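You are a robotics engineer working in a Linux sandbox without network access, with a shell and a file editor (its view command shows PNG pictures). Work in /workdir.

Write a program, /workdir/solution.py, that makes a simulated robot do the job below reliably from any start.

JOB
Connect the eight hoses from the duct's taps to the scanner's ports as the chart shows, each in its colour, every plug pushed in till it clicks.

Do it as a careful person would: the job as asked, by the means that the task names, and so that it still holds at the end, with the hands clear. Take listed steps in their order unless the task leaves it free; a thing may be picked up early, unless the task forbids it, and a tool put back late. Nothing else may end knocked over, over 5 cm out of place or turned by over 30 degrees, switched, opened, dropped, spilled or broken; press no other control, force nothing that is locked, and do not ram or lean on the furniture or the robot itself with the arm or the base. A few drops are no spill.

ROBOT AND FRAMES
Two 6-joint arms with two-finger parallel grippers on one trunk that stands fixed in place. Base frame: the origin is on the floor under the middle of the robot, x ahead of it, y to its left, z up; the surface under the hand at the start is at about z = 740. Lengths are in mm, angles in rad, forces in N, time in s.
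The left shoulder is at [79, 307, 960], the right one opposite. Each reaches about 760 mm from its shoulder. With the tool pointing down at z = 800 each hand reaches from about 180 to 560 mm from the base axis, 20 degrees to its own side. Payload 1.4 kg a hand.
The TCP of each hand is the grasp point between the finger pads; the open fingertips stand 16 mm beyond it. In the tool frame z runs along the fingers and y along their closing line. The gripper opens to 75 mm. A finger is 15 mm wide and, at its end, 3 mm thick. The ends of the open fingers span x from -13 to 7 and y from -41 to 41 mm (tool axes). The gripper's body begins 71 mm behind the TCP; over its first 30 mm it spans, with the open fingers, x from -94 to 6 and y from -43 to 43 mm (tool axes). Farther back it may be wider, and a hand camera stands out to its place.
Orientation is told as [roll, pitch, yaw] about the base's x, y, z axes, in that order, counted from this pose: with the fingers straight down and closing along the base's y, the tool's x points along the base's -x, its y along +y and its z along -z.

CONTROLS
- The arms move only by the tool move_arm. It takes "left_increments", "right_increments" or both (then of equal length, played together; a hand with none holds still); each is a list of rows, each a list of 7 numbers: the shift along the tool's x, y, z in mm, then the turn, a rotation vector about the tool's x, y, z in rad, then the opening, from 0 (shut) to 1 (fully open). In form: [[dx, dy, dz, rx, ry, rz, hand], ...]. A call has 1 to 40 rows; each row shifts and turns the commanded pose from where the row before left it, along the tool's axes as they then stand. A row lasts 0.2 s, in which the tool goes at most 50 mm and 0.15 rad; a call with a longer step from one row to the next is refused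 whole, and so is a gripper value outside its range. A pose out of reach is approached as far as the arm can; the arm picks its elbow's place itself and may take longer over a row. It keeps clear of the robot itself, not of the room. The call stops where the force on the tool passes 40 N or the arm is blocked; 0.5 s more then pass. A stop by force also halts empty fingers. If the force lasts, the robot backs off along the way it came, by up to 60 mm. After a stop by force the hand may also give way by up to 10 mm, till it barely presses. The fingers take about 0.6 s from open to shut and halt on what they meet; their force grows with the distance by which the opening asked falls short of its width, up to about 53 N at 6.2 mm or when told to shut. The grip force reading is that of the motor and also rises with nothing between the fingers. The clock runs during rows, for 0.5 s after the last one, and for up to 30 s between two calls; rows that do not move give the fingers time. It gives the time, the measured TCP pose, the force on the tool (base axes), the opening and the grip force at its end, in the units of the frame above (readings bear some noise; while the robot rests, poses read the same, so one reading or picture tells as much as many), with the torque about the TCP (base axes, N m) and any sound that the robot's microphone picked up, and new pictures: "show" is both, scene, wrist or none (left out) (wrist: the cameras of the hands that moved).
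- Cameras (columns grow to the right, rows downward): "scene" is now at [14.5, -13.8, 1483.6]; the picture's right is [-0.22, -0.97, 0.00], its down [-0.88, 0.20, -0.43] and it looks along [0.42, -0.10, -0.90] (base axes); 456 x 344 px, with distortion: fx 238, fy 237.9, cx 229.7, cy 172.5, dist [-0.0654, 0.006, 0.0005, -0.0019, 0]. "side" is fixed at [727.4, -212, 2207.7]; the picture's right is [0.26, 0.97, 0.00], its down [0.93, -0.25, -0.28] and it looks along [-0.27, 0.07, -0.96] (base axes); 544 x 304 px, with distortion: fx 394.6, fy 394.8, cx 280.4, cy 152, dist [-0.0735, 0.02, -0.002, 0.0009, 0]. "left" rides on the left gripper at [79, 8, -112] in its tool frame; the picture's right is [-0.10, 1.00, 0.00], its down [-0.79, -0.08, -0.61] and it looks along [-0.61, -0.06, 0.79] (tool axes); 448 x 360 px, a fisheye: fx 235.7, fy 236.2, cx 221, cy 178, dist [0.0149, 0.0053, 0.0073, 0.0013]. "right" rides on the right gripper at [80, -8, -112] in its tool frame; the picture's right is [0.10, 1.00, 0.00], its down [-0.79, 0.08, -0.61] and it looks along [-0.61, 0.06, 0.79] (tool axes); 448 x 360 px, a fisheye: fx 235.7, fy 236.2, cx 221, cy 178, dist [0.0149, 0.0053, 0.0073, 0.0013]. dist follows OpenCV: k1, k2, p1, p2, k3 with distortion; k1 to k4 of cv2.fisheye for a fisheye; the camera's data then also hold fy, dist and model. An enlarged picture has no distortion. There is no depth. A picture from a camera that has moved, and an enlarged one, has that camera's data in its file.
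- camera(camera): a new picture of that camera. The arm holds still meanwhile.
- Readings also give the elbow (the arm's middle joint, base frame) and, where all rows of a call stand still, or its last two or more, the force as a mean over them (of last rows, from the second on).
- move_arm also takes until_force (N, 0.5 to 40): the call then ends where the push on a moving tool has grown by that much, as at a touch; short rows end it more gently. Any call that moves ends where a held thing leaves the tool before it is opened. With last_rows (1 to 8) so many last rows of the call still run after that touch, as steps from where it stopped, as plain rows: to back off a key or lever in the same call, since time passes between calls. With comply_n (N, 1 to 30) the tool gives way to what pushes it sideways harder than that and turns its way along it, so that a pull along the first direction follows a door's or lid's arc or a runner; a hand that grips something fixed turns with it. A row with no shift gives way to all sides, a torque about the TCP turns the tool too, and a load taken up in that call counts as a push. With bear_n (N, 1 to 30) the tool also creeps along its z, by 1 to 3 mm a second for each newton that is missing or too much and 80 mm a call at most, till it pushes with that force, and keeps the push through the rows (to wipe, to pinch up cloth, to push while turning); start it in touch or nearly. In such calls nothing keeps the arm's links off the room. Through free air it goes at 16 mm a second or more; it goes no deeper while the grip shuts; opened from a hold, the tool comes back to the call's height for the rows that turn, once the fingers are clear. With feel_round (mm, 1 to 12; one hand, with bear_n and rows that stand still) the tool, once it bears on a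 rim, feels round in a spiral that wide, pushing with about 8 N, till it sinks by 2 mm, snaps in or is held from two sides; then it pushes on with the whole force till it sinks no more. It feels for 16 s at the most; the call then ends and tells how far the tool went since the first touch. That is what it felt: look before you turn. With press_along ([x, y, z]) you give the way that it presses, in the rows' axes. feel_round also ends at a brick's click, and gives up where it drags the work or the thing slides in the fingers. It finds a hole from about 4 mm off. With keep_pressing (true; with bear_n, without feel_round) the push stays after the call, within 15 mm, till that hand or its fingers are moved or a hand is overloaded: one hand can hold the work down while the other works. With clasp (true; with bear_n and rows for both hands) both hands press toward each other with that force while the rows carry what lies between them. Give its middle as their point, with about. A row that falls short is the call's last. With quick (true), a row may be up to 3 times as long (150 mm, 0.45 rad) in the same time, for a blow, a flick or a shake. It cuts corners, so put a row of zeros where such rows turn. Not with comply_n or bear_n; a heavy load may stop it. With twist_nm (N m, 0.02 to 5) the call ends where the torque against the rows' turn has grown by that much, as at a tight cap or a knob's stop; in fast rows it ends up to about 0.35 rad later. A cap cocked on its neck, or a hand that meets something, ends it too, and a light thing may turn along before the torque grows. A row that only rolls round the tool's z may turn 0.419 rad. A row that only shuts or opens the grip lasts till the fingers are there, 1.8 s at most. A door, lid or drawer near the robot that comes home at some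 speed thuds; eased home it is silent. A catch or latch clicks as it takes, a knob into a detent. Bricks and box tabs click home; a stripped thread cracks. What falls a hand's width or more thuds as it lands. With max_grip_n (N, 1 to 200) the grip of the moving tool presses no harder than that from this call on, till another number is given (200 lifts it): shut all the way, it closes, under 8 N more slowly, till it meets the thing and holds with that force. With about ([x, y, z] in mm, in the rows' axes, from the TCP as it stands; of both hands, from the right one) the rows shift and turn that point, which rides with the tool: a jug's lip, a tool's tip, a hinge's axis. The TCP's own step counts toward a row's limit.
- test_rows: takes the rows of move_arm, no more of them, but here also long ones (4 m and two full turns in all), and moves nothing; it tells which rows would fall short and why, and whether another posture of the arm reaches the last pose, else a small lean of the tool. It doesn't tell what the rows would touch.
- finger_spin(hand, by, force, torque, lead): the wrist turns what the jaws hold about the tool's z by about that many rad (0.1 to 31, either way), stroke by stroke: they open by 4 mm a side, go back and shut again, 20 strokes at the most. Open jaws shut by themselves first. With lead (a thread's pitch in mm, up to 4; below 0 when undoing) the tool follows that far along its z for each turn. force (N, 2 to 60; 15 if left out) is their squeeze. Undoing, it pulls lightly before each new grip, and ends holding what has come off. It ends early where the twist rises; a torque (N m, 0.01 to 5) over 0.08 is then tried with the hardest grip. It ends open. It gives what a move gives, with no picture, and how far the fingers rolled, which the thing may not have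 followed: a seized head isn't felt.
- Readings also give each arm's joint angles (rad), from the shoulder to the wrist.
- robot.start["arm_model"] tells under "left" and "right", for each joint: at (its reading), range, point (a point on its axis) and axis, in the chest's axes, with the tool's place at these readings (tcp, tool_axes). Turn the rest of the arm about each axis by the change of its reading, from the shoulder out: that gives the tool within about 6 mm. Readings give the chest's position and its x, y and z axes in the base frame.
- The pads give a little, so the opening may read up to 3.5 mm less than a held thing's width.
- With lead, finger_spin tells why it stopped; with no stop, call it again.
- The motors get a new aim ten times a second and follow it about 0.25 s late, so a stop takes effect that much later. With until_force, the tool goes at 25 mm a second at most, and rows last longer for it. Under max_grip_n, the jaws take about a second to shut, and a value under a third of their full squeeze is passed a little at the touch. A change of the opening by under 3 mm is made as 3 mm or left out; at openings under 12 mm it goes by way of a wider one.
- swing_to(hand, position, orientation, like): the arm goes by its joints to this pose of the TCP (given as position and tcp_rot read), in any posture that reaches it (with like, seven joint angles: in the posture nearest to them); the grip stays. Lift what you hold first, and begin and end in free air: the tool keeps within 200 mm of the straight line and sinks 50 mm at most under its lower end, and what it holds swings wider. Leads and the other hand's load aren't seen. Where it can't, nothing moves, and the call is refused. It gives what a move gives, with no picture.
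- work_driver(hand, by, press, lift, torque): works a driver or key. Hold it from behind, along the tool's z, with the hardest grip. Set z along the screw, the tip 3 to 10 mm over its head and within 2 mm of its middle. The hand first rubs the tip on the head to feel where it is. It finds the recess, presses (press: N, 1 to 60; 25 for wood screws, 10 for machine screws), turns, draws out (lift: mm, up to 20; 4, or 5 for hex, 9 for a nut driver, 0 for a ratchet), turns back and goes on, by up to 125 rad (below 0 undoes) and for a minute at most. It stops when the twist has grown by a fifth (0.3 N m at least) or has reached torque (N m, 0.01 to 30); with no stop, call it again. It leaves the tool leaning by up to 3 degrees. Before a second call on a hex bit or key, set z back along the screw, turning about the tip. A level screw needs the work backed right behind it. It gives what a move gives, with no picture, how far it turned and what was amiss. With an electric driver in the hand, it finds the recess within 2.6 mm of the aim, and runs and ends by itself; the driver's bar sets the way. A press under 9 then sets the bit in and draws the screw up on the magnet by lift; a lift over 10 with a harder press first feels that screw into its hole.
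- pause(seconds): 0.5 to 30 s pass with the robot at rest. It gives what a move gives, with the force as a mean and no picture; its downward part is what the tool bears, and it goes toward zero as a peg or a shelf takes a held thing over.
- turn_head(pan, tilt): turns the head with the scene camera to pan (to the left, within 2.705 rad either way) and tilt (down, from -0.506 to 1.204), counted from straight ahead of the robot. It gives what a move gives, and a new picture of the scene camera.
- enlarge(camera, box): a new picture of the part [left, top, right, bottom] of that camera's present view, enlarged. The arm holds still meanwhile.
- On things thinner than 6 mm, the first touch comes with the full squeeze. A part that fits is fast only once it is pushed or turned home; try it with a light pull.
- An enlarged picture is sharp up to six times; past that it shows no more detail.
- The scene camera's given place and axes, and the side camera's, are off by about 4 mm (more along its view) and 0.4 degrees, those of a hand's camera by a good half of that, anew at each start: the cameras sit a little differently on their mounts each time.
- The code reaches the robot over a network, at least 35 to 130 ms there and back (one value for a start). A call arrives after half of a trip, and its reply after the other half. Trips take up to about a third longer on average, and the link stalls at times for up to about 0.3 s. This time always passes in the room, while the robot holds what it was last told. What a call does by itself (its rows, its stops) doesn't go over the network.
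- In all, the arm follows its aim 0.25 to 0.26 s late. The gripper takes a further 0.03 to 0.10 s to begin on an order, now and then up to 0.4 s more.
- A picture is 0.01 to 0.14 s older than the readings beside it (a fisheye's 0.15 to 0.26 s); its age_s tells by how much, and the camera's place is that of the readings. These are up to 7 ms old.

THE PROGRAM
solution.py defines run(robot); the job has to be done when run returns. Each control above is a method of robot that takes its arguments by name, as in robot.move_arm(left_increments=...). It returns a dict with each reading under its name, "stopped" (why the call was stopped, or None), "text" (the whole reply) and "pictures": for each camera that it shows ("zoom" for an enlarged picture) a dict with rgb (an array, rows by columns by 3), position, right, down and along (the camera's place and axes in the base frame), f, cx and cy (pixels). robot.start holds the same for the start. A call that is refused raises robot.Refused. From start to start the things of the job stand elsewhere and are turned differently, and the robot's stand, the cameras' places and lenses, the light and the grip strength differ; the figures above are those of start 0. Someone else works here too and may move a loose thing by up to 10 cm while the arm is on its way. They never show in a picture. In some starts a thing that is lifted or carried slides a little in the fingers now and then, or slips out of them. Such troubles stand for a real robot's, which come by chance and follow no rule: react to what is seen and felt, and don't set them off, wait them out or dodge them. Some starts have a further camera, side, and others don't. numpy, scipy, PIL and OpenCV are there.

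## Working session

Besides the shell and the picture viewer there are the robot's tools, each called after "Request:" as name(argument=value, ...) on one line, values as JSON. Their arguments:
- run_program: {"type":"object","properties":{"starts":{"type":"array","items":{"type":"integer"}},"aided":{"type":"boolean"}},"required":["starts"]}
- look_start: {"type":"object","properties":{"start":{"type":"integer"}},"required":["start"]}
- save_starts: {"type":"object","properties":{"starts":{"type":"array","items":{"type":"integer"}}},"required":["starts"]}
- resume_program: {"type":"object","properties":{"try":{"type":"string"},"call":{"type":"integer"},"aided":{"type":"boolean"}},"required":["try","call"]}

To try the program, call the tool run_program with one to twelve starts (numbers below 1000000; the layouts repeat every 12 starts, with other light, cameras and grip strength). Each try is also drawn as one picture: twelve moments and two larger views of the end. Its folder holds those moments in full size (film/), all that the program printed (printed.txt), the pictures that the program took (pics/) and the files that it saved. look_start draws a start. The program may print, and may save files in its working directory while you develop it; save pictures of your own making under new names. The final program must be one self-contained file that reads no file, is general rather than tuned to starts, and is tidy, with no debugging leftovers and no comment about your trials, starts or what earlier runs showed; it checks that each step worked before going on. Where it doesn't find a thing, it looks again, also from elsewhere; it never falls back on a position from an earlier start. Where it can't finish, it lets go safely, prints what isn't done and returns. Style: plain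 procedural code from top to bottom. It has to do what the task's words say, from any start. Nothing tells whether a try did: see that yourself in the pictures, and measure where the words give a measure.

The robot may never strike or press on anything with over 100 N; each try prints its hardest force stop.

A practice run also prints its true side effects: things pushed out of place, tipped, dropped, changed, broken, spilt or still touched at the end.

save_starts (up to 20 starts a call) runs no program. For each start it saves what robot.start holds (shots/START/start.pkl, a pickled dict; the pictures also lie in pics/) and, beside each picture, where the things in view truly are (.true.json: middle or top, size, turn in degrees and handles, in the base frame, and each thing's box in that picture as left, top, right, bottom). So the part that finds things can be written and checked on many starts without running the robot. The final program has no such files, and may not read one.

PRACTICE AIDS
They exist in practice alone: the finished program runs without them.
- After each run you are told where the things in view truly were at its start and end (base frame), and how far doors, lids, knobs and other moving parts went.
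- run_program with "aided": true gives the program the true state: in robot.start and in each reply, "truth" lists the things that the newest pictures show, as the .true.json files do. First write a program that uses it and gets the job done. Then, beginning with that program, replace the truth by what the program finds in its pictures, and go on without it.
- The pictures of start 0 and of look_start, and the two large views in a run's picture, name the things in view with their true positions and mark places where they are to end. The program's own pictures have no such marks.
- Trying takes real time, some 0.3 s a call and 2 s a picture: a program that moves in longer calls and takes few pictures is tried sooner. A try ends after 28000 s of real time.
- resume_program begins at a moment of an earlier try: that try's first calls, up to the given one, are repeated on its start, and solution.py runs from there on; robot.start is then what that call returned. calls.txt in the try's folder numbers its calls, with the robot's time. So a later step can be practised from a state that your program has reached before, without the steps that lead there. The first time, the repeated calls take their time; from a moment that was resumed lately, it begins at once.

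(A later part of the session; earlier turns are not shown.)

```bash
cd /workdir; cat src/p3_rig.py src/p4_plugs.py src/p5_plates.py
```

```text
# ---------------------------------------------------------------- the rig and the chart

def tint(rgb, colour):
    """How strongly each pixel has a hose colour, whatever its brightness: 0 for grey, about 0.6 for a plug."""
    r, g, b = np.moveaxis(rgb.astype(np.float32), -1, 0)
    if colour == "red":
        return (r - g - abs(g - b)) / (r + g + 20)
    return (np.minimum(b - r, 2.5 * (b - g))) / (b + r + 20)


def whiteness(rgb):
    return rgb.min(axis=2).astype(np.float32)


def spot_rig(pic):
    """The rig's frame in a plain head picture: a red and a blue block behind a dark box. None if it isn't there."""
    layers = [(np.clip(tint(pic["rgb"], colour) / 0.4, 0, 1), colour) for colour in ("red", "blue")]
    layers.append((np.clip(1.6 - 1.6 * pic["rgb"].max(axis=2) / np.percentile(pic["rgb"].max(axis=2), 70), 0, 1),
                   "scanner"))
    best = (0.0, None)
    for yaw in range(-21, 22, 3):
        axes = turn(UP * np.radians(yaw))
        origins = placed((UP * TABLE, axes), grid((120, 620, -440, 440), 4, 0))
        score = 1.0
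        for layer, plate in layers:
            names, (x0, x1, y0, y1) = PLATES[plate]
            middle = axes @ [(x0 + x1) / 2, (y0 + y1) / 2, HOLES[names[0]][2]]
            top = sample(layer, project(pic, origins + middle))
            size = np.array([y1 - y0, x1 - x0], int) // 4
            inner, outer = cv2.blur(top, tuple(size)), cv2.blur(top, tuple(size + 12))
            rim = (outer * np.prod(size + 12) - inner * np.prod(size)) / (np.prod(size + 12) - np.prod(size))
            score = score * np.maximum(inner - rim, 0)
        if score.max() > best[0]:
            best = (score.max(), (origins.reshape(-1, 3)[score.argmax()], axes))
    log("rig score", best[0], best[1] and best[1][0])  # DEV
    return best[1] if best[0] > 0.02 else None


def head_view(points, rows, columns):
    """What the head camera sees at a grid of points, pieced together from so many enlarged pictures."""
    strips = []
    for strip in np.array_split(points, rows):
        tiles = []
        for tile in np.array_split(strip, columns, axis=1):
            pic = close_up("scene", tile[::len(tile) - 1, ::tile.shape[1] - 1])
            tiles.append(sample(pic["rgb"], project(pic, tile)))
        strips.append(np.hstack(tiles))
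    return np.vstack(strips)


def peak(score):
    """Row and column of the highest score, to a fraction of a pixel, and that score."""
    r, c = np.unravel_index(score[1:-1, 1:-1].argmax(), np.subtract(score.shape, 2))
    lines = score[r:r + 3, c + 1], score[r + 1, c:c + 3]
    fraction = [np.clip((b - a) / max(4 * m - 2 * a - 2 * b, 1e-9), -1, 1) for a, m, b in lines]
    return np.add((r + 1, c + 1), fraction), score[r + 1, c + 1]


def study_plate(rig, plate):
    """Finds a plate's holes in enlarged pictures; returns the frame that fits them and the plate's look."""
    names, bounds = PLATES[plate]
    holes = np.array([HOLES[name] for name in names])
    area = np.add(bounds, (-18, 18, -18, 18))
    white = whiteness(head_view(placed(rig, grid(area, 0.5, holes[0, 2])), 1, len(names) // 4))
    radius = np.linalg.norm(grid((-7, 7, -7, 7), 0.5, 0), axis=2)
    ring = blur(np.select([radius < 3.2, radius < 4.1], [0.0, 1.0], 0.4).astype(np.float32), 1.0)
    score = np.pad(cv2.matchTemplate(white, ring, cv2.TM_CCOEFF_NORMED), 14)
    cells = ((holes[:, :2] - area[::2]) * 2).astype(int)
    spread = cv2.dilate(score, disc(7))
    cells += peak(sum(spread[r - 32:r + 33, c - 32:c + 33] for r, c in cells))[0].astype(int) - 32
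    cells = np.clip(cells, 8, np.subtract(score.shape, 9))
    peaks = [peak(score[r - 8:r + 9, c - 8:c + 9]) for r, c in cells]
    log(plate, "holes", np.round([p[1] for p in peaks], 2))  # DEV
    if min(p[1] for p in peaks) < 0.3:
        raise Trouble(f"the holes of the {plate} plate are not all in view")
    found = (cells - 8 + [p[0] for p in peaks]) / 2 + area[::2]
    known, seen = holes[:, :2] @ [1, 1j], found @ [1, 1j]
    factor, offset = np.polyfit(known, seen, 1)
    log("   fit", abs(factor), np.degrees(np.angle(factor)), np.round(abs(factor * known + offset - seen), 2))  # DEV
    where = grid(bounds, 0.5, 0)[..., :2] @ [1, 1j] * factor + offset - area[::2] @ [1, 1j]
    look = sample(white, 2 * np.stack([where.imag, where.real], -1))
    axes = rig[1] @ turn(UP * np.angle(factor))
    middle = placed(rig, [*found.mean(0), holes[0, 2]])
    return (middle - axes @ holes.mean(0), axes), look


def glyphs(white, heights):
    """The white signs of such heights (pixels) in an upright picture: (row, column, shape) of each."""
    white = np.clip(white, 0, 255).astype(np.uint8)
    mask = cv2.threshold(white, 0, 1, cv2.THRESH_OTSU)[1]
    _, labels, boxes, _ = cv2.connectedComponentsWithStats(mask, connectivity=4)
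    signs = []
    for label, (x, y, w, h, size) in enumerate(boxes):
        if label and heights[0] <= h <= heights[1] and 0.2 * h < w < 1.4 * h and size > 0.25 * w * h:
            shape = blur(cv2.resize((labels[y:y + h, x:x + w] == label).astype(np.float32), (24, 24)), 1.2).ravel()
            signs.append((y + h / 2, x + w / 2, unit(shape - shape.mean() + 1e-6)))
    return signs


def read_chart(rig):
    """The chart's rows as (tap, port, colour); its signs are compared with those printed beside the holes."""
    known = {}
    for plate, (names, bounds) in PLATES.items():
        for name in names:
            row, column = ((HOLES[name][:2] - bounds[::2]) * 2).astype(int)
            signs = glyphs(STATE["look"][plate][2:row - 10, max(column - 32, 2):column + 30][::-1, ::-1], (16, 70))
            if not signs:
                raise Trouble(f"the sign of hole {name} is not in view")
            known[name] = min(signs, key=lambda sign: abs(sign[1] - 30))[2]
    board = placed((np.array([288.0, 0, 40]), turn([0, np.radians(-69), 0])), grid((20, 290, -220, 220), 1, 0))
    rgb = head_view(placed(rig, board), 1, 1)[::-1, ::-1]
    letters, digits = [], []
    for row, column, shape in glyphs(whiteness(rgb), (24, 48)):
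        tile = rgb[max(int(row) - 18, 0):int(row) + 18, max(int(column) - 20, 0):int(column) + 20]
        shares = {colour: (tint(tile, colour) > 0.25).mean() for colour in ("red", "blue")}
        colour = max(shares, key=shares.get)
        (letters if shares[colour] > 0.25 else digits).append((row, column, shape, colour))
    if len(letters) != len(TAPS) or len(digits) != len(PORTS):
        raise Trouble("the chart is not wholly in view")
    taps, ports = ([list(names)[k] for k in linear_sum_assignment(
        [[-sign[2] @ known[name] for name in names] for sign in signs])[1]]
        for signs, names in ((letters, TAPS), (digits, PORTS)))
    log("chart", np.round([s[2] @ known[n] for s, n in zip(letters + digits, taps + ports)], 2))  # DEV
    apart = [[5 * abs(d[0] - l[0]) + (d[1] - l[1] if d[1] > l[1] else 9999) ** 1.1 for d in digits] for l in letters]
    return [(taps[i], ports[j], letters[i][3]) for i, j in zip(*linear_sum_assignment(apart))]


def study_rig():
    """Finds the rig, keeps the frame and look of each plate, and returns the chart's rows."""
    trouble = Trouble("the rig is not in view")
    for pan, tilt in ((0, 0.95), (0.3, 0.85), (-0.3, 0.85), (0, 1.1), (0, 0.7)):
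        rig = spot_rig(turn_head(pan, tilt))
        if rig is not None:
            try:
                studied = {plate: study_plate(rig, plate) for plate in PLATES}
                STATE["frame"] = {plate: frame for plate, (frame, _) in studied.items()}
                STATE["look"] = {plate: look for plate, (_, look) in studied.items()}
                return read_chart(STATE["frame"]["scanner"])
            except Trouble as error:
                trouble = error
    raise trouble

# ---------------------------------------------------------------- seeing plugs

LOOKS_LARGER = 1.025    # than its nominal size, in a picture


def around(x, radius, degrees):
    return LOOKS_LARGER * np.array([x, radius * np.cos(np.radians(degrees)), radius * np.sin(np.radians(degrees))])


def prism(sections, sides=12):
    """Corners of a solid about the x axis, from its (x, radius) sections."""
    return np.array([around(x, radius, 360 * k / sides) for x, radius in sections for k in range(sides)])


# A plug in its own frame: origin in the middle of the coloured six-sided body, x toward the pin, a flat facing z.
BODY = prism([(-11.0, 7.0), (-10.0, 8.0), (10.0, 8.0), (11.0, 7.0)], 6)
COLLAR = prism([(11.0, 5.8), (12.5, 5.8)])
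PIN = prism([(12.5, 3.0), (23.6, 3.0), (25.0, 2.1)])
CONE = prism([(-11.0, 4.5), (-14.0, 4.5), (-20.0, 3.0)])
STUB = prism([(-20.0, 2.25), (-28.0, 2.25)])
TIP = around(25.0, 0.0, 0.0)
LYING = TABLE + 7.0


def plug_axes(pin, facing):
    """Axes of a plug with this pin direction and one flat turned as near as may be to facing."""
    side = unit(np.cross(facing, pin))
    return np.column_stack([unit(pin), side, np.cross(unit(pin), side)])


def colour_share(rgb, colour, scale):
    """From 0 to 1: whether each pixel (so many to the mm) shows a hose colour; a pale gleam on a plug counts too."""
    strength = tint(rgb, colour)
    share = np.clip((strength - 0.12) / 0.2, 0, 1)
    enclosed = cv2.morphologyEx(share, cv2.MORPH_CLOSE, disc(2 * int(5 * scale) + 1))
    return np.maximum(share, np.minimum(enclosed, (strength - 0.05) / 0.06))


def coloured(pic, colour, place):
    """A picture shrunk to at most 3.7 pixels to the mm at this place, with its share of a hose colour."""
    scale = pic["f"] / np.linalg.norm(place - pic["position"])
    factor = min(3.7 / scale, 1.0)
    rgb = cv2.resize(pic["rgb"], None, fx=factor, fy=factor, interpolation=cv2.INTER_AREA)
    return {**pic, "rgb": rgb, "share": colour_share(rgb, colour, scale * factor), "f": pic["f"] * factor,
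            "cx": (pic["cx"] + 0.5) * factor - 0.5, "cy": (pic["cy"] + 0.5) * factor - 0.5}


def outside(pic, points, pixels):
    """How far pixels lie outside the outline of a convex solid; below zero inside it."""
    flat = project(pic, points)
    hull = flat[cv2.convexHull(flat.astype(np.float32), returnPoints=False).ravel()]
    edges = np.roll(hull, -1, axis=0) - hull
    normals = edges[:, ::-1] * (1, -1) / np.maximum(np.linalg.norm(edges, axis=1), 1e-9)[:, None]
    return (pixels @ normals.T - (hull * normals).sum(1)).max(1)


def drawn(pic, plug, pixels, soft):
    """Where a plug in this pose would show its colour."""
    def cover(part):
        return 0.5 - 0.5 * np.tanh(outside(pic, placed(plug, part), pixels) / soft)
    body, stub = cover(BODY), cover(STUB)
    end_on = (np.asarray(pic["position"]) - plug[0]) @ plug[1][:, 0]
    if end_on > 11:
        body *= (1 - cover(COLLAR)) * (1 - cover(PIN))
    elif end_on < -11:
        body *= 1 - cover(CONE)
    return np.maximum(body, stub if end_on < 0 else stub * (1 - cover(CONE)))


def fit_plug(pic, guesses, spread):
    """The plug pose near the best of the guesses that explains the coloured pixels, and its misfit.

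    spread is how far the pose may stray from the guess: along the picture's axes (mm), then about the plug's (degrees).
    """
    share, scale = pic["share"], pic["f"] / ((guesses[0][0] - pic["position"]) @ camera_axes(pic)[:, 2])
    every = np.argwhere(np.ones_like(share))[:, ::-1]
    near = every[np.linalg.norm(every - project(pic, guesses[0][0]), axis=1) < 30 * scale]
    near = near[::len(near) // 2500 + 1]
    seen = blur(share, scale)[near[:, 1], near[:, 0]]
    guess = min(guesses, key=lambda plug: np.sum((drawn(pic, plug, near, 1.3 * scale) - seen) ** 2))

    def posed(x):
        return guess[0] + camera_axes(pic) @ (x * spread)[:3], guess[1] @ turn(np.radians(x * spread)[3:])

    x = np.zeros(6)
    for soft in (1.5 * scale, max(0.4 * scale, 0.9)):
        edge = np.min([outside(pic, placed(posed(x), part), every) for part in (BODY, PIN, CONE, STUB)], axis=0)
        pixels = every[(edge < 2.5 * soft) & (edge > -max(4 * soft, 4 * scale))]
        pixels = pixels[::len(pixels) // 2500 + 1]
        if len(pixels) < 50:
            return guess, 1.0
        seen = blur(share, 0.75 * soft)[pixels[:, 1], pixels[:, 0]]
        x = solve(lambda x: drawn(pic, posed(x), pixels, soft) - seen, x, 0.4, 0.02)
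    plug = posed(x)
    pixels = every[np.minimum(outside(pic, placed(plug, BODY), every) - 1.5 * scale,
                              outside(pic, placed(plug, np.r_[PIN, STUB]), every)) < 0]
    error = abs(drawn(pic, plug, pixels, 0.9) - share[pixels[:, 1], pixels[:, 0]])
    return plug, float(np.mean(error)) if len(error) > 50 else 1.0


def plug_edges(pic, plug):
    """Short pieces of the edges that a camera sees of a plug between the fingers: their ends in the plug's frame."""
    eye = (pic["position"] - plug[0]) @ plug[1]
    front = np.degrees(np.arctan2(eye[2], eye[1]))
    pieces = []
    for (x0, r0), (x1, r1) in (((13, 3), (15.2, 3)), ((15.2, 3), (17.4, 3)), ((20.6, 3), (23.3, 3)),
                               ((11.4, 5.8), (12.3, 5.8)), ((-11.7, 4.5), (-13.6, 4.5)), ((-15, 4.25), (-19, 3.25))):
        pieces += [(around(x0, r0, front + side), around(x1, r1, front + side)) for side in (-88, 88)]
    for x, radius in ((25, 2.1), (23.6, 3), (12.5, 5.8), (-20, 3)):
        pieces += [(around(x, radius, front + a), around(x, radius, front + a + 40)) for a in (-60, -20, 20)]
    for corner in range(0, 360, 60):
        if np.cos(np.radians(corner - front)) > 0.65:
            pieces += [(around(x, 8, corner), around(x + 4.5, 8, corner)) for x in (-9, -4.5, 0, 4.5)]
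        if np.cos(np.radians(corner + 30 - front)) > 0.3:
            for x, radius in ((-11, 7), (-10, 8), (10, 8), (11, 7)):
                marks_along = np.linspace(around(x, radius, corner), around(x, radius, corner + 60), 9)
                pieces += [(marks_along[1], marks_along[4]), (marks_along[4], marks_along[7])]
    return np.array(pieces)


def refine_plug(pic, plug, spread):
    """Lays a plug's edges on those of the picture; returns the pose and how well they meet (0 to 1)."""
    scale = pic["f"] / np.linalg.norm(plug[0] - pic["position"])
    image = blur(np.sqrt(np.maximum(pic["rgb"], 0).astype(np.float32) + 4), 0.7)

    def posed(x):
        return plug[0] + camera_axes(pic) @ (x * spread)[:3], plug[1] @ turn(np.radians(x * spread)[3:])

    x = np.zeros(6)
    for reach in (0.8, 0.6, 0.4, 0.3, 0.25):
        pieces = plug_edges(pic, posed(x))
        ends = project(pic, placed(posed(x), pieces))
        along = ends[:, 1] - ends[:, 0]
        normals = along[:, ::-1] * (1, -1) / np.linalg.norm(along, axis=1)[:, None]
        offsets = np.linspace(-2, 2, 61) * reach * scale
        lines = ends[:, 0, None] + normals[:, None] * offsets[:, None]
        profiles = np.mean([sample(image, lines + s * along[:, None]) for s in np.linspace(0, 1, 9)], axis=0)
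        slopes = np.linalg.norm(np.gradient(profiles, offsets, axis=1), axis=2)
        crest = (slopes >= np.roll(slopes, 1, 1)) & (slopes >= np.roll(slopes, -1, 1))
        best = (crest * np.sqrt(slopes) * np.exp(-0.5 * (offsets / (reach * scale))**2)).argmax(1)
        weights = np.minimum(slopes[np.arange(len(best)), best] * scale / 2, 1)
        targets = ends.mean(1) + normals * offsets[best, None]

        def gaps(x):
            return ((project(pic, placed(posed(x), pieces.mean(1))) - targets) * normals).sum(1) / scale

        x = solve(lambda x: weights * gaps(x), x, 0.35 * reach, 0.015, rounds=4)
    STATE["edges"] = pieces, gaps(x), weights, targets, normals  # DEV
    return posed(x), float(np.mean(weights * np.exp(-0.5 * (gaps(x) / 0.12)**2)))


def lumps(share, radius):
    """Middles (pixels) and half widths of the coloured patches that are thicker than twice this radius."""
    depth = cv2.distanceTransform(np.pad(share > 0.5, 1).astype(np.uint8), cv2.DIST_L2, 5)[1:-1, 1:-1]
    smooth = blur(depth, 0.7 * radius)
    tops = (smooth == cv2.dilate(smooth, disc(2 * int(1.5 * radius) + 1))) & (depth > radius)
    return [(np.array([c, r], float), depth[r, c]) for r, c in np.argwhere(tops)]


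def sharpened(pic, plug, depths=(-4, 0, 4), leans=(0,)):
    """The best edge fit from starts that are shifted along the view (mm) and leant toward it (degrees)."""
    view = unit(plug[0] - pic["position"])
    starts = [(plug[0] + view * depth + plug[1][:, 0] * shift,
               turn(unit(np.cross(view, plug[1][:, 0])) * np.radians(lean)) @ plug[1] @ turn([np.radians(roll), 0, 0]))
              for depth, lean, shift, roll in itertools.product(depths, leans, (-0.7, 0.7), (-20, 0, 20))]
    spread = [2, 2, 5, 8, 6, 3]
    return refine_plug(pic, max((refine_plug(pic, start, spread) for start in starts), key=lambda fit: fit[1])[0], spread)


def lying_plugs(pic, spread):
    """The plugs that lie on the table in a picture, each with its misfit."""
    found = []
    for pixel, _ in lumps(pic["share"], 4.8 * pic["f"] / (pic["position"][2] - LYING) * max(-pic["along"][2], 0.5)):
        ray = sight_line(pic, pixel)
        if ray[2] < -0.3:
            middle = pic["position"] + ray * (LYING - pic["position"][2]) / ray[2]
            guesses = [(middle, plug_axes(level(bearing), UP)) for bearing in range(0, 360, 12)]
            found.append(fit_plug(pic, guesses, spread))
    return [(plug, misfit) for plug, misfit in found if misfit < 0.27]


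def hanging_plugs(pic, expected, reach):
    """The plugs that hang within reach (mm) of a place in a picture, each with its misfit."""
    found = []
    along = camera_axes(pic)[:, 2]
    for pixel, half_width in lumps(pic["share"], 5.5 * pic["f"] / ((expected - pic["position"]) @ along + reach)):
        ray = sight_line(pic, pixel)
        middle = pic["position"] + ray / (ray @ along) * pic["f"] * 7.6 / half_width
        if np.linalg.norm(middle - expected) < reach + 25:
            across = unit(np.cross(ray, UP))
            guesses = [(middle, plug_axes(turn(np.radians(ray * swing + across * lean)) @ -UP, ray) @ turn([roll, 0, 0]))
                       for swing in range(-60, 61, 12) for lean in (-18, 0, 18) for roll in (0, np.pi / 6)]
            found.append(fit_plug(pic, guesses, [4, 4, 15, 15, 15, 15]))
    return [(plug, misfit) for plug, misfit in found if misfit < 0.27 and np.linalg.norm(plug[0] - expected) < reach]

# ---------------------------------------------------------------- seeing holes

def plate_of(name):
    return next(plate for plate, (names, _) in PLATES.items() if name in names)


def hole_frame(name):
    """A hole's place and the plate's axes, as the head camera saw them."""
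    frame = STATE["frame"][plate_of(name)]
    return placed(frame, HOLES[name]), frame[1]


def hole_pattern(name, step):
    """Points of the plate around a hole, in the hole's frame, and how white the plate is there."""
    x0, x1, y0, y1 = PLATES[plate_of(name)][1]
    points = grid((x0 + 0.5, x1 - 1, max(y0 + 1, HOLES[name][1] - 64), min(y1 - 1, HOLES[name][1] + 64)), step, 0)
    look = sample(blur(STATE["look"][plate_of(name)], 0.8 * step), 2 * (points[..., 1::-1] - (y0, x0)))
    return points - HOLES[name] * (1, 1, 0), look


def marks(white, valid, sigma):
    """Small bright and dark marks of a picture, with its shading taken out and a spread of 1."""
    valid = valid.astype(np.float32)
    fine, coarse = (blur(white * valid, s) / np.maximum(blur(valid, s), 1e-3) for s in (sigma, 4 * sigma + 3))
    relief = (fine - coarse) * valid
    return relief / max(np.sqrt(np.sum(relief**2) / max(valid.sum(), 1)), 1e-3)


def search_hole(pic, name, hole):
    """Frames near the expected one in which a hand camera's picture resembles the plate, the best first."""
    step, reach = 1.5, 24
    points, look = hole_pattern(name, step)
    pattern = marks(look, np.ones_like(look), 1.0)
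    area = grid(np.r_[points[0, 0, 0], points[-1, -1, 0], points[0, 0, 1], points[-1, -1, 1]]
                + step * reach * np.array([-1, 1, -1, 1]), step, 0)
    white = blur(np.minimum(whiteness(pic["rgb"]) + 1, 200), 1.5)
    found = []
    for *lean, rise in itertools.product((-6, -3, 0, 3, 6), (-6, -3, 0, 3, 6), (-4, 0, 4), range(-21, 22, 7)):
        frame = hole[0] + UP * rise, turn(np.radians(lean)) @ hole[1]
        view = sample(white, project(pic, placed(frame, area)))
        relief = np.clip(marks(view, view > 0, 1.0), -2, 2.5)
        cell, score = peak(cv2.matchTemplate(relief, pattern, cv2.TM_CCOEFF_NORMED))
        found.append((score, (placed(frame, [*(cell - reach) * step, 0]), frame[1])))
    return [frame for _, frame in sorted(found, key=lambda item: -item[0])]


def fit_hole(pic, name, hole, plug, spread, sigmas):
    """The hole's frame that lays the plate's pattern best on a picture, and how well (1 is perfect).

    spread is how far the frame may stray: along the picture's axes (mm), then in its turn (degrees).
    """
    def posed(x):
        return hole[0] + camera_axes(pic) @ (x * spread)[:3], turn(np.radians(x * spread)[3:]) @ hole[1]

    def relief(x):
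        return marks(sample(white, project(pic, placed(posed(x), points))), valid, 1.0)[valid]

    x, score = np.zeros(6), 0.0
    for sigma in sigmas:
        points, look = hole_pattern(name, sigma)
        white = blur(whiteness(pic["rgb"]), 0.5 * sigma + 0.3)
        pixels = project(pic, placed(posed(x), points))
        valid = ((pixels > 6) & (pixels < np.subtract(white.shape[::-1], 7))).all(axis=2)
        for part in (BODY, PIN):
            valid &= outside(pic, placed(plug, part), pixels.reshape(-1, 2)).reshape(valid.shape) > 3
        if valid.mean() < 0.2:
            return hole, 0.0
        pattern = marks(look, valid, 1.0)[valid]
        x = solve(lambda x: relief(x) - pattern, x, 1.2, 0.03, rounds=14)
        score = float(np.mean(relief(x) * pattern))
    return posed(x), score
```

```bash
cd /workdir; cat src/p6_grips.py
```

```text
# ---------------------------------------------------------------- holding plugs

# In the tool's frame: the camera's line of sight to the fingertips, the way a held pin points, and where
# the middle of a plug comes to sit when it is taken from the table or in the air.
SIGHT = unit([-79.0, 0.0, 112.0])
PIN_WAY = unit([np.sin(np.radians(54)), 0.0, np.cos(np.radians(54))])
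TABLE_GRIP = 7.0 * PIN_WAY + 11.8 * SIGHT
AIR_GRIP = 7.6 * PIN_WAY + 9.8 * SIGHT
STEEP_WAY, STEEP_GRIP = unit([np.sin(np.radians(26)), 0.0, np.cos(np.radians(26))]), np.array([-1.5, 0.0, 11.0])
# Ways to hand a hose over: the holding hand's heading, the taking hand's heading and by how much it leans back
# (all in degrees), and how far ahead of the robot the free plug hangs.
HANDOVERS = ((87, 90, 0, 345), (-6, 34, 3, 430), (-15, 15, 2, 430), (87, 90, 5, 345), (72, 62, 4, 400), (24, 50, 4, 410))
HANGING_HEIGHT, SHOWING_HEIGHT = 1025.0, 1295.0


def held_plug(hand):
    """The held plug's frame in the base frame."""
    tool, held = pose(hand), STATE["held"][hand]
    return placed(tool, held[0]), tool[1] @ held[1]


def note_held(hand, plug):
    position, axes = pose(hand)
    STATE["held"][hand] = axes.T @ (plug[0] - position), axes.T @ plug[1]


def grips(hand):
    """Whether the shut fingers have anything between them, if only the hose."""
    return STATE["opening"][hand] == 0 and reading(hand, "grip_width") > 0.8


def holds(hand):
    """Whether a plug is still between the fingers."""
    if hand in STATE["held"] and not 11.0 < reading(hand, "grip_width") < 17.0:
        log("LOST", hand, reading(hand, "grip_width"))  # DEV
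        del STATE["held"][hand]
    return hand in STATE["held"]


def carry(goals, speed=170.0):
    """Moves hands and checks that they get there with what they hold."""
    holding = [hand for hand in SIDE if holds(hand)]
    if move(goals, speed)["stopped"]:
        raise Trouble("an arm was held up")
    if not all([holds(hand) for hand in holding]):
        raise Trouble("a plug slipped out")


def inspect(hand, colour, pic=None):
    """Measures how the plug sits in the fingers; with a picture given, the last measure is kept to if it fits."""
    plug, quality = held_plug(hand), 0.0
    if pic is not None:
        plug, quality = refine_plug(pic, plug, [1, 1, 1, 2, 1.5, 1.5])
        log("  track", hand, quality)  # DEV
    if quality < 0.55:
        pic = close_up(hand, placed(held_plug(hand), [TIP, -0.8 * TIP]), 8)
        plug = held_plug(hand)
        guesses = [(plug[0] + plug[1][:, 0] * shift, plug[1]) for shift in range(-9, 10, 3)]
        plug, misfit = fit_plug(coloured(pic, colour, plug[0]), guesses, [4, 4, 0.1, 0.1, 0.1, 1])
        plug, quality = sharpened(pic, plug, (-7, -3.5, 0, 3.5, 7), (-12, 0, 12))
        dev_plug("held", hand, pic, plug, misfit, quality)  # DEV
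        if misfit > 0.4:
            raise Trouble("the plug does not show between the fingers")
    note_held(hand, plug)


def grip_fault(hand):
    """How far the grip is from one that can push the plug home; up to 1 will do."""
    middle, axes = STATE["held"][hand]
    pin = axes[:, 0]
    lean = np.degrees(np.arctan2(pin[0], pin[2]))
    past_tips = (middle - (5, 0, 16)) @ pin
    return max(abs(lean - 53) / 10, abs(pin[1]) / 0.15, abs(past_tips + 6) / 5, abs(middle @ SIGHT - 9) / 7.5)


def close_on(hand, plug):
    """Shuts the fingers on a plug, which they centre and straighten; returns whether they hold it."""
    note_held(hand, plug)
    middle, axes = STATE["held"][hand]
    STATE["held"][hand] = middle * (1, 0, 1), turn_onto(axes[:, 0], axes[:, 0] * (1, 0, 1)) @ axes
    grip(hand, 0)
    return holds(hand)


def taking_pose(hand, middle, pin, heading, lean_back=0.0):
    """The tool pose that takes a hanging plug from the hand's own side; leaning back (degrees) clears the hose."""
    pin_way = turn([0, np.radians(lean_back), 0]) @ PIN_WAY
    axes = plug_axes(pin, level(-heading * SIDE[hand])) @ plug_axes(pin_way, SIGHT).T
    return middle - axes @ AIR_GRIP, axes


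def showing_pose(hand, way):
    """The pose in which a hand, rolled on its side, lets the free plug hang in front of the robot."""
    heading, _, _, ahead = way
    axes = tool_axes(-heading * SIDE[hand], 82) @ turn(UP * np.radians(90 * SIDE[hand]))
    return (ahead, 0, SHOWING_HEIGHT) + 90 * level((90 - heading) * SIDE[hand]), axes


def hang_out(hand):
    """Raises a hose beside the rig, letting it swing round in front of the hand so that it hangs free of it."""
    x, y, z = pose(hand)[0]
    if z > SHOWING_HEIGHT - 40:
        return
    y = SIDE[hand] * max(SIDE[hand] * y, SIDE[hand] * beside_rig(hand, 330)[1])
    top = (430, y, SHOWING_HEIGHT - 10)
    if z > 1000:
        carry({hand: in_line(hand, top, 60, np.clip(-np.degrees(joints(hand)[5]), -90, 90))})
    carry({hand: in_line(hand, (np.clip(x, 340, 440), y, 1060), 30)})
    carry({hand: in_line(hand, top, 60, 90 * SIDE[hand])})


def find_hanging(hand, colour, expected, reach):
    pic = close_up(hand, expected, 0.75 * reach + 28)
    found = hanging_plugs(coloured(pic, colour, expected), expected, reach)
    if not found:
        return None
    plug, misfit = min(found, key=lambda fit: fit[1] + np.linalg.norm(fit[0][0] - expected) / 2000)
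    quality = 0  # DEV
    if reach < 50:
        plug, quality = sharpened(pic, plug, leans=(-8, 8))
    dev_plug("hanging", hand, pic, plug, misfit, quality)  # DEV
    return plug


def spot_hanging(hand, colour, way):
    """Has the other hand show its hose, lets the swinging die down and finds the free plug's middle from afar."""
    _, heading, _, ahead = way
    expected = np.array([ahead, 0.0, HANGING_HEIGHT])
    hang_out(OTHER[hand])
    STATE["opening"][hand] = 1.0
    for shift in (0 * UP, -40 * UP, 70 * UP):
        position, axes = taking_pose(hand, expected + shift, -UP, heading)
        carry({OTHER[hand]: showing_pose(OTHER[hand], way), hand: (position - 140 * axes @ SIGHT, axes)})
        call("pause", seconds=4)
        plug = find_hanging(hand, colour, expected, 130)
        if plug is not None:
            log("  hangs at", (plug[0] - expected).round(), way)  # DEV
            return plug[0]
    raise Trouble("the hanging plug is not in view")


def close_in(hand, colour, middle, way):
    """Brings the open fingers round a hanging plug and returns its frame; None if the hose keeps it away from them.

    A hand that leans back from the start, to leave a bent hose room, also stays wide open and follows the
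    plug's sideways slant only in part, so that the hose passes between the fingers' heels.
    """
    _, heading, lean_back, _ = way
    roomy, untouched, sideways = lean_back > 0, -UP, level(90 - heading * SIDE[hand])
    for standoff in (60, 24, 0, 0, 0, 0, 0):
        slant = unit(untouched - 0.45 * roomy * (untouched @ sideways) * sideways)
        position, axes = taking_pose(hand, middle, slant, heading, lean_back)
        STATE["opening"][hand] = 1.0 if standoff > 30 or roomy else 42 / 75
        tool = position - standoff * axes @ SIGHT, axes
        if not (reaches(hand, position, axes, 0.02) and reaches(hand, *tool, 0.0)):
            return None
        if move({hand: tool}, 100 if standoff else 60)["stopped"]:
            return None
        plug = find_hanging(hand, colour, middle, 25 + standoff / 3) or find_hanging(hand, colour, middle, 70)
        if plug is None:
            return None
        middle = plug[0]
        off, pin = pose(hand)[1].T @ (middle - pose(hand)[0]) - AIR_GRIP, pose(hand)[1].T @ plug[1][:, 0]
        if standoff < 30 and off @ SIGHT > standoff + 20 - lean_back:
            return None
        if standoff or off @ SIGHT < 3.5:
            untouched = plug[1][:, 0]
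        if standoff:
            continue
        if (abs(off @ PIN_WAY) < 2.6 and -5 < off @ SIGHT < 3.5 and abs(off[1]) < 7
                and angle_between(pin * (1, 0.3 if roomy else 1, 1), PIN_WAY) < 8):
            return plug
        if off @ SIGHT >= 3.5:
            lean_back = min(lean_back + 3, 6)
        call("pause", seconds=1.5)
    return None


def take_hanging(hand, colour):
    """Takes the plug that hangs under the other hand; if the hose's bend is in the way, it is met from another side."""
    for way in HANDOVERS:
        for _ in range(2):
            plug = close_in(hand, colour, spot_hanging(hand, colour, way), way)
            if plug is not None and close_on(hand, plug):
                inspect(hand, colour)
                if grip_fault(hand) < 0.95:
                    return
                log("NOTE poor grip %.2f" % grip_fault(hand))  # DEV
            relax(hand, opening=60)
            carry({hand: shifted(hand, -100 * unit(pose(hand)[1] @ SIGHT * (1, 1, 0)))})
            if plug is None:
                break
    raise Trouble("the hanging plug does not come between the fingers")


def hand_back(hand):
    """Leaves a hose to the other hand, letting go of the plug near where it is going to hang."""
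    place = np.array([HANDOVERS[0][3], 15 * SIDE[hand], HANGING_HEIGHT])
    carry({OTHER[hand]: showing_pose(OTHER[hand], HANDOVERS[0]), hand: upright(hand, -75 * SIDE[hand], place)})
    let_go(hand)
```

```bash
cd /workdir; cat src/p7_table.py
```

```text
# ---------------------------------------------------------------- hoses on the table

def box(x, y, z):
    return np.array(list(itertools.product(x, y, z)), float)


def arches():
    """Boxes, in the rig's frame, round the hoses that are already connected."""
    return [box((-12, 180), (min(TAPS[tap][1], PORTS[port][1]) - 12, max(TAPS[tap][1], PORTS[port][1]) + 12), (40, 195))
            for tap, port, _ in STATE["done"]]


SCANNER, DUCT = box((-48, 20), (-180, 180), (0, 42)), box((120, 200), (-238, 238), (0, 110))
CHART = box((265, 420), (-222, 222), (0, 350))
CAMERA = box((67, 95), (-20, 20), (-128, -100))
FINGERTIP = np.array([-1.0, 0.0, 16.0])


def gripper(opening):
    """Points on the wedge-shaped fingers and on the gripper's body, in the tool's frame."""
    fingers = [box((back, 5), (-opening / 2 - thick, opening / 2 + thick), (z,))
               for back, thick, z in ((-8, 3, 16), (-30, 10, -8), (-52, 17, -31), (-92, 26, -55))]
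    return np.vstack([*fingers, box((-94, -45, 6), (-43, 0, 43), (-80,)), box((-74, -14), (-30, 30), (-120, -170))])


def reaches(hand, position, axes, room=0.08):
    """Whether the hand gets to a pose with room to spare in its joints, clear of the robot's platform."""
    points = placed((position, axes), np.vstack([gripper(20), STATE["mount"][hand][1]]))
    points[-1, 0] -= 27
    on_platform = (points[:, 0] < 165) & (abs(points[:, 1]) < 450) & (points[:, 2] < 915)
    return slack(hand, position, axes) >= room and not on_platform.any()


def clears_rig(position, axes, margin):
    """Whether the open hand can come straight down to a pose and stay so far (mm) from the rig."""
    origin, rig_axes = STATE["frame"]["scanner"]
    local = (placed((position, axes), np.vstack([gripper(36), CAMERA])) - origin) @ rig_axes
    local = np.vstack([local, local + 35 * UP, local + 70 * UP])
    return not any(((local > solid.min(0) - margin) & (local < solid.max(0) + margin)).all(axis=1).any()
                   for solid in (SCANNER, DUCT, CHART, *arches()))


def is_free(hand, position, axes):
    """Whether the hand can come down to a pose, even if that turns out to lie a little farther off."""
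    farther = position + 12 * level(arm_bearing(hand, position))
    return (reaches(hand, position, axes) and clears_rig(position, axes, 6)
            and all(reaches(hand, farther + height * UP, axes, 0.02) for height in (0, 70)))


def beside_rig(hand, distance, x=0.0, z=LYING):
    """The place that lies so far to a hand's side of the rig's middle, x beyond the port row and at height z."""
    return placed(STATE["frame"]["scanner"], (x, SIDE[hand] * distance, 0)) * (1, 1, 0) + z * UP


def top_view(rgb, eye, bounds, colour):
    """A picture of these bounds of the table, one pixel to the mm, with its share of a hose colour outside the rig."""
    view = {"rgb": rgb, "share": colour_share(rgb, colour, 1), "position": eye, "right": (0, 1, 0), "down": (1, 0, 0),
            "along": (0, 0, -1), "f": eye[2] - LYING, "cx": eye[1] - bounds[2], "cy": eye[0] - bounds[0]}
    for solid in (box((132, 184), (-199, 199), (70, 110)), CHART, *arches()) if eye[2] > 1300 else ():
        outline = cv2.convexHull(project(view, placed(STATE["frame"]["scanner"], solid)).astype(np.int32))
        cv2.fillConvexPoly(view["share"], outline, 0)
    return view


def on_table(view, pixel):
    return view["position"] + (pixel[1] - view["cy"], pixel[0] - view["cx"], -view["f"])


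def survey(hand, colour):
    """The head camera's view of the table on a hand's side of the rig."""
    bounds = (150, 790, *np.sort(np.round([beside_rig(hand, 110)[1], beside_rig(hand, 640)[1]])))
    eye = turn_head(np.arctan2(np.mean(bounds[2:]), 400), 0.95)["position"]
    return top_view(head_view(grid(bounds, 1, LYING), 2, 2), eye, bounds, colour)


def failures_near(point):
    return sum(np.linalg.norm(point[:2] - place[:2]) < 30 for place in STATE["failed at"])


def grasp_pose(plug, skew, lean):
    """The tool pose that takes a lying plug, leaning (degrees) toward its pin."""
    axes = tool_axes(np.degrees(np.arctan2(-plug[1][1, 0], -plug[1][0, 0])) + skew, -lean)
    return plug[0] - axes @ TABLE_GRIP, axes


def best_plug(hand, view):
    """The easiest way to take a lying plug, as (cost, plug, skew of the hand, opening); None if none can be taken."""
    thick = cv2.morphologyEx(view["share"], cv2.MORPH_OPEN, disc(9))
    choices = []
    for (plug, misfit), skew in itertools.product(lying_plugs(view, [3, 3, 0.01, 0.01, 0.01, 15]), (0, -6, 6, -12, 12)):
        if is_free(hand, *grasp_pose(plug, skew, 35)):
            behind = placed((plug[0], turn(UP * np.radians(skew)) @ plug[1]), grid((-130, -30, -45, 45), 1, 0))
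            under_hand = sample(thick, project(view, behind)).sum() / 330
            cost = 3 * under_hand + 8 * misfit + (skew / 12)**2 + 2.5 * failures_near(plug[0])
            for opening in (33, 27):
                lane = grid((-24, 12, 11, opening / 2 + 10), 1, -4)
                beside = sample(view["share"], project(view, placed(plug, np.vstack([lane, lane * (1, -1, 1)])))).sum() / 37
                choices.append((cost + beside + (33 - opening) / 12, plug, skew, opening))
    dev_choices(hand, view, choices)  # DEV
    return min(choices, key=lambda choice: choice[0], default=None)


def come_over(hand, tool, height):
    """Brings the open hand to this height over a pose on the table, from above."""
    lifts = [lift for lift in (60, 30, 0) if not lift or slack(hand, tool[0] + UP * (height + lift), tool[1]) > 0.03]
    carry({hand: (tool[0] + UP * (height + lifts[0]), tool[1])})
    carry({hand: (tool[0] + UP * height, tool[1])}, 120)


def find_lying(hand, colour, expected, reach):
    """A lying plug as the hand's camera sees it, within reach (mm) of where it is expected."""
    pic = close_up(hand, expected[0], reach + 24)
    found = [(np.linalg.norm((plug[0] - expected[0])[:2]), plug)
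             for plug, _ in lying_plugs(coloured(pic, colour, expected[0]), [4, 4, 5, 4, 4, 15])
             if angle_between(plug[1][:, 0], expected[1][:, 0]) < 30]
    distance, plug = min(found, key=lambda item: item[0], default=(np.inf, None))
    if distance > reach:
        raise Trouble("the plug is not where it was seen")
    quality = 0  # DEV
    if reach < 20:
        plug, quality = sharpened(pic, plug)
    dev_plug("lying", hand, pic, plug, 0, quality)  # DEV
    return plug


def touch_down(hand, tool):
    """Lowers a hand slowly to a pose at which it may meet the table; the lag of its joints then says nothing of their sag."""
    sag = STATE["sag"][hand]
    move({hand: tool}, 45)
    STATE["sag"][hand] = sag


def pick_plug(hand, colour, plug, skew, opening):
    """Takes a lying plug, looking at it again on the way down. If the hand comes to rest on something, it leans less."""
    STATE["opening"][hand] = 50 / 75
    come_over(hand, grasp_pose(plug, skew, 35), 70)
    plug = find_lying(hand, colour, plug, 34)
    STATE["opening"][hand] = opening / 75
    lean, correction = 35, np.zeros(3)
    for tries in range(5):
        position, axes = grasp_pose(plug, skew, lean)
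        if not clears_rig(position, axes, -5):
            raise Trouble("the plug lies too near the rig")
        carry({hand: (position + correction + 20 * UP, axes)}, 100)
        if tries:
            touch_down(hand, (position + correction, axes))
        plug = find_lying(hand, colour, plug, 16)
        off, pin = pose(hand)[1].T @ (plug[0] - pose(hand)[0]) - TABLE_GRIP, pose(hand)[1].T @ plug[1][:, 0]
        if abs(off @ PIN_WAY) < 3.3 + 0.3 * tries and abs(off[1]) < opening / 2 - 8 and off @ SIGHT < 3.2 + 0.4 * tries:
            if close_on(hand, plug):
                return
            raise Trouble("the fingers did not close on the plug")
        if tries:
            correction += 0.7 * (position - pose(hand)[0]) * (1, 1, 0)
            lean = max(lean - 3 * (off @ SIGHT > 3.5), 28)
        else:
            lean = np.clip(np.degrees(np.arctan2(pin[0], pin[2])) - 20, 28, 39)
        while lean > 33 and not reaches(hand, *grasp_pose(plug, skew, lean), 0.04):
            lean -= 1
    raise Trouble("the fingers do not get down to the plug")


def hose_pieces(view):
    """Short straight pieces of hose in a view of the table: how crowded each is, its middle and its bearing."""
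    scores = []
    for bearing in range(0, 180, 15):
        along, across, _ = abs(np.moveaxis(grid((-28, 28, -28, 28), 1, 0) @ turn(UP * np.radians(bearing)), -1, 0))
        line, lanes = (along < 9) & (across < 1.8), (along < 12) & (across > 7) & (across < 22)
        scores.append(cv2.filter2D(view["share"], -1, line / line.sum() - 3 * lanes / lanes.sum()))
    score, bearings = np.max(scores, axis=0), 15 * np.argmax(scores, axis=0)
    pieces = []
    for row, column in sorted(np.argwhere(score > 0.4), key=lambda cell: -score[tuple(cell)]):
        middle = on_table(view, (column, row))
        if all(np.linalg.norm(middle - piece[1]) > 9 for piece in pieces):
            pieces.append((1 - score[row, column], middle, bearings[row, column]))
    return pieces


def best_pinch(hand, view):
    """The best way to take a hose itself, close behind a plug: its cost, the place, the tool's axes and the way to the plug."""
    plugs = [on_table(view, pixel) for pixel, _ in lumps(view["share"], 5.5)]
    choices = []
    for (crowding, middle, bearing), turned in itertools.product(hose_pieces(view), (0, 180)):
        way = level(bearing + turned)
        from_plug = min([abs(np.linalg.norm(plug - middle) - 85) / 35 + angle_between(plug - middle, way) / 20
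                         for plug in plugs] + [4])
        cost = 3 * crowding + from_plug + 2 * failures_near(middle)
        for back, skew, tilt in itertools.product((0, 180), (0, -15, 15, -30, 30), (10, -10, 25, 38)):
            choices.append((cost + (skew / 25)**2 + abs(tilt - 10) / 30, middle, bearing + turned + back + skew, tilt, way))
    for cost, middle, heading, tilt, way in sorted(choices, key=lambda choice: choice[0]):
        axes = tool_axes(heading, tilt)
        if is_free(hand, middle - 14 * UP - axes @ FINGERTIP, axes):
            dev_pinch(view, middle, heading, tilt, cost)  # DEV
            return cost, middle, axes, way
    return None


def pinch_hose(hand, colour, middle, axes):
    """Takes a hose itself, with the fingertips resting lightly on the table."""
    STATE["opening"][hand] = 30 / 75
    come_over(hand, (middle - axes @ FINGERTIP, axes), 45)
    bounds = np.round(np.repeat(middle[:2], 2)) + (-50, 50, -50, 50)
    pic = close_up(hand, middle, 55)
    view = top_view(sample(pic["rgb"], project(pic, grid(bounds, 1, LYING))), pic["position"], bounds, colour)
    pieces = [piece[1] for piece in hose_pieces(view) if abs(level(piece[2]) @ axes[:, 1]) < 0.75]
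    if not pieces or min(np.linalg.norm(piece - middle) for piece in pieces) > 25:
        raise Trouble("the hose is not where it was seen")
    middle = min(pieces, key=lambda piece: np.linalg.norm(piece - middle))
    carry({hand: (middle + 8 * UP - axes @ FINGERTIP, axes)}, 80)
    touch_down(hand, (middle - 20 * UP - axes @ FINGERTIP, axes))
    grip(hand, 0)
    log("pinched", reading(hand, "grip_width"), placed(pose(hand), FINGERTIP) - middle)  # DEV
    carry({hand: rise(hand, pose(hand)[0][2] + 40)}, 100)
    if not grips(hand):
        raise Trouble("the fingers did not close on the hose")


def joined_to(view, middle):
    """The coloured patch in a view of the table to which a point belongs."""
    labels = cv2.connectedComponents((view["share"] > 0.5).astype(np.uint8))[1]
    label = labels[tuple(np.round(project(view, middle)).astype(int)[::-1])]
    return ((labels == label) & (labels > 0)).astype(np.float32)


def bend_side(view, middle, way):
    """1 if the hose that is taken here bends round to the left of the way to its plug, else -1."""
    behind = grid((-100, -10, -50, 50), 1, 0)
    seen = sample(joined_to(view, middle), project(view, placed((middle, plug_axes(way, UP)), behind)))
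    return 1 if (seen * behind[..., 1]).sum() > 0 else -1


def crosswise(hand, place, plug_ahead):
    """A pose at this place that holds a pinched hose square to the arm, the plug beside the fingers pointing inward."""
    sign = -1 if plug_ahead else 1
    poses = [(place, tool_axes(arm_bearing(hand, place) + sign * SIDE[hand] * turned, sign * tilt))
             for turned in (88, 70, 50) for tilt in (10, 25, 0, 40)]
    return next((tool for tool in poses if reaches(hand, *tool)), in_line(hand, place, 55))


def lay_down(hand, plug_ahead=False, bend=0):
    """Lays the hose that a hand holds beside the rig, going sideways as it does so in order to spread the two ends.

    A hose that is still low down is first drawn out from the rig.
    """
    STATE["held"].pop(hand, None)
    distance, x = STATE["free spot"][hand]
    aside = SIDE[hand] * bend
    first = beside_rig(hand, distance, x, 850) if pose(hand)[0][2] < 850 else beside_rig(hand, 350, x, 1220)
    for place in (first, beside_rig(hand, distance - 40, x + 90 * aside, 990), beside_rig(hand, distance, x - 30 * aside, 778)):
        move({hand: crosswise(hand, place, plug_ahead)}, 140)
    grip(hand, 45)
    move({hand: rise(hand, 900)})


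def free_spot(hand, view, middle):
    """Where the hose that is taken here is best laid down again: how far to the side, and how far beyond the port row."""
    own = joined_to(view, middle)
    others = view["share"] * (1 - own * (own.sum() < 3000))

    def cost(spot):
        place, plug = beside_rig(hand, *spot), beside_rig(hand, spot[0] - 90, spot[1])
        covered = [sample(others, project(view, area)).sum()
                   for area in (place + grid((-75, 75, -110, 110), 1, 0), plug + grid((-60, 60, -45, 45), 1, 0))]
        return covered[0] + 2 * covered[1] + 4 * np.linalg.norm((plug - (380, 300 * SIDE[hand], 0))[:2])
    return min(itertools.product((385, 420, 455), range(20, 201, 20)), key=cost)


def pick_up(near, colour):
    """Picks a hose of this colour up by a plug or, if no plug lies well, lays a hose anew."""
    park(*SIDE)
    for hand in (near, OTHER[near]):
        view = survey(hand, colour)
        plug = best_plug(hand, view)
        pinch = best_pinch(hand, view) if plug is None or plug[0] > 5 else None
        if pinch is not None and (plug is None or pinch[0] + 4 < plug[0]):
            _, middle, axes, way = pinch
            STATE["failed at"].append(middle)
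            STATE["free spot"][hand] = free_spot(hand, view, middle)
            log("spot", STATE["free spot"][hand], bend_side(view, middle, way))  # DEV
            pinch_hose(hand, colour, middle, axes)
            lay_down(hand, way @ axes[:, 0] < 0, bend_side(view, middle, way))
            return
        if plug is not None:
            STATE["failed at"].append(plug[1][0])
            STATE["free spot"][hand] = free_spot(hand, view, plug[1][0])
            pick_plug(hand, colour, *plug[1:])
            carry({hand: rise(hand, pose(hand)[0][2] + 110)}, 100)
            inspect(hand, colour)
            STATE["failed at"].clear()
            return
    raise Trouble(f"no {colour} hose can be taken")
```

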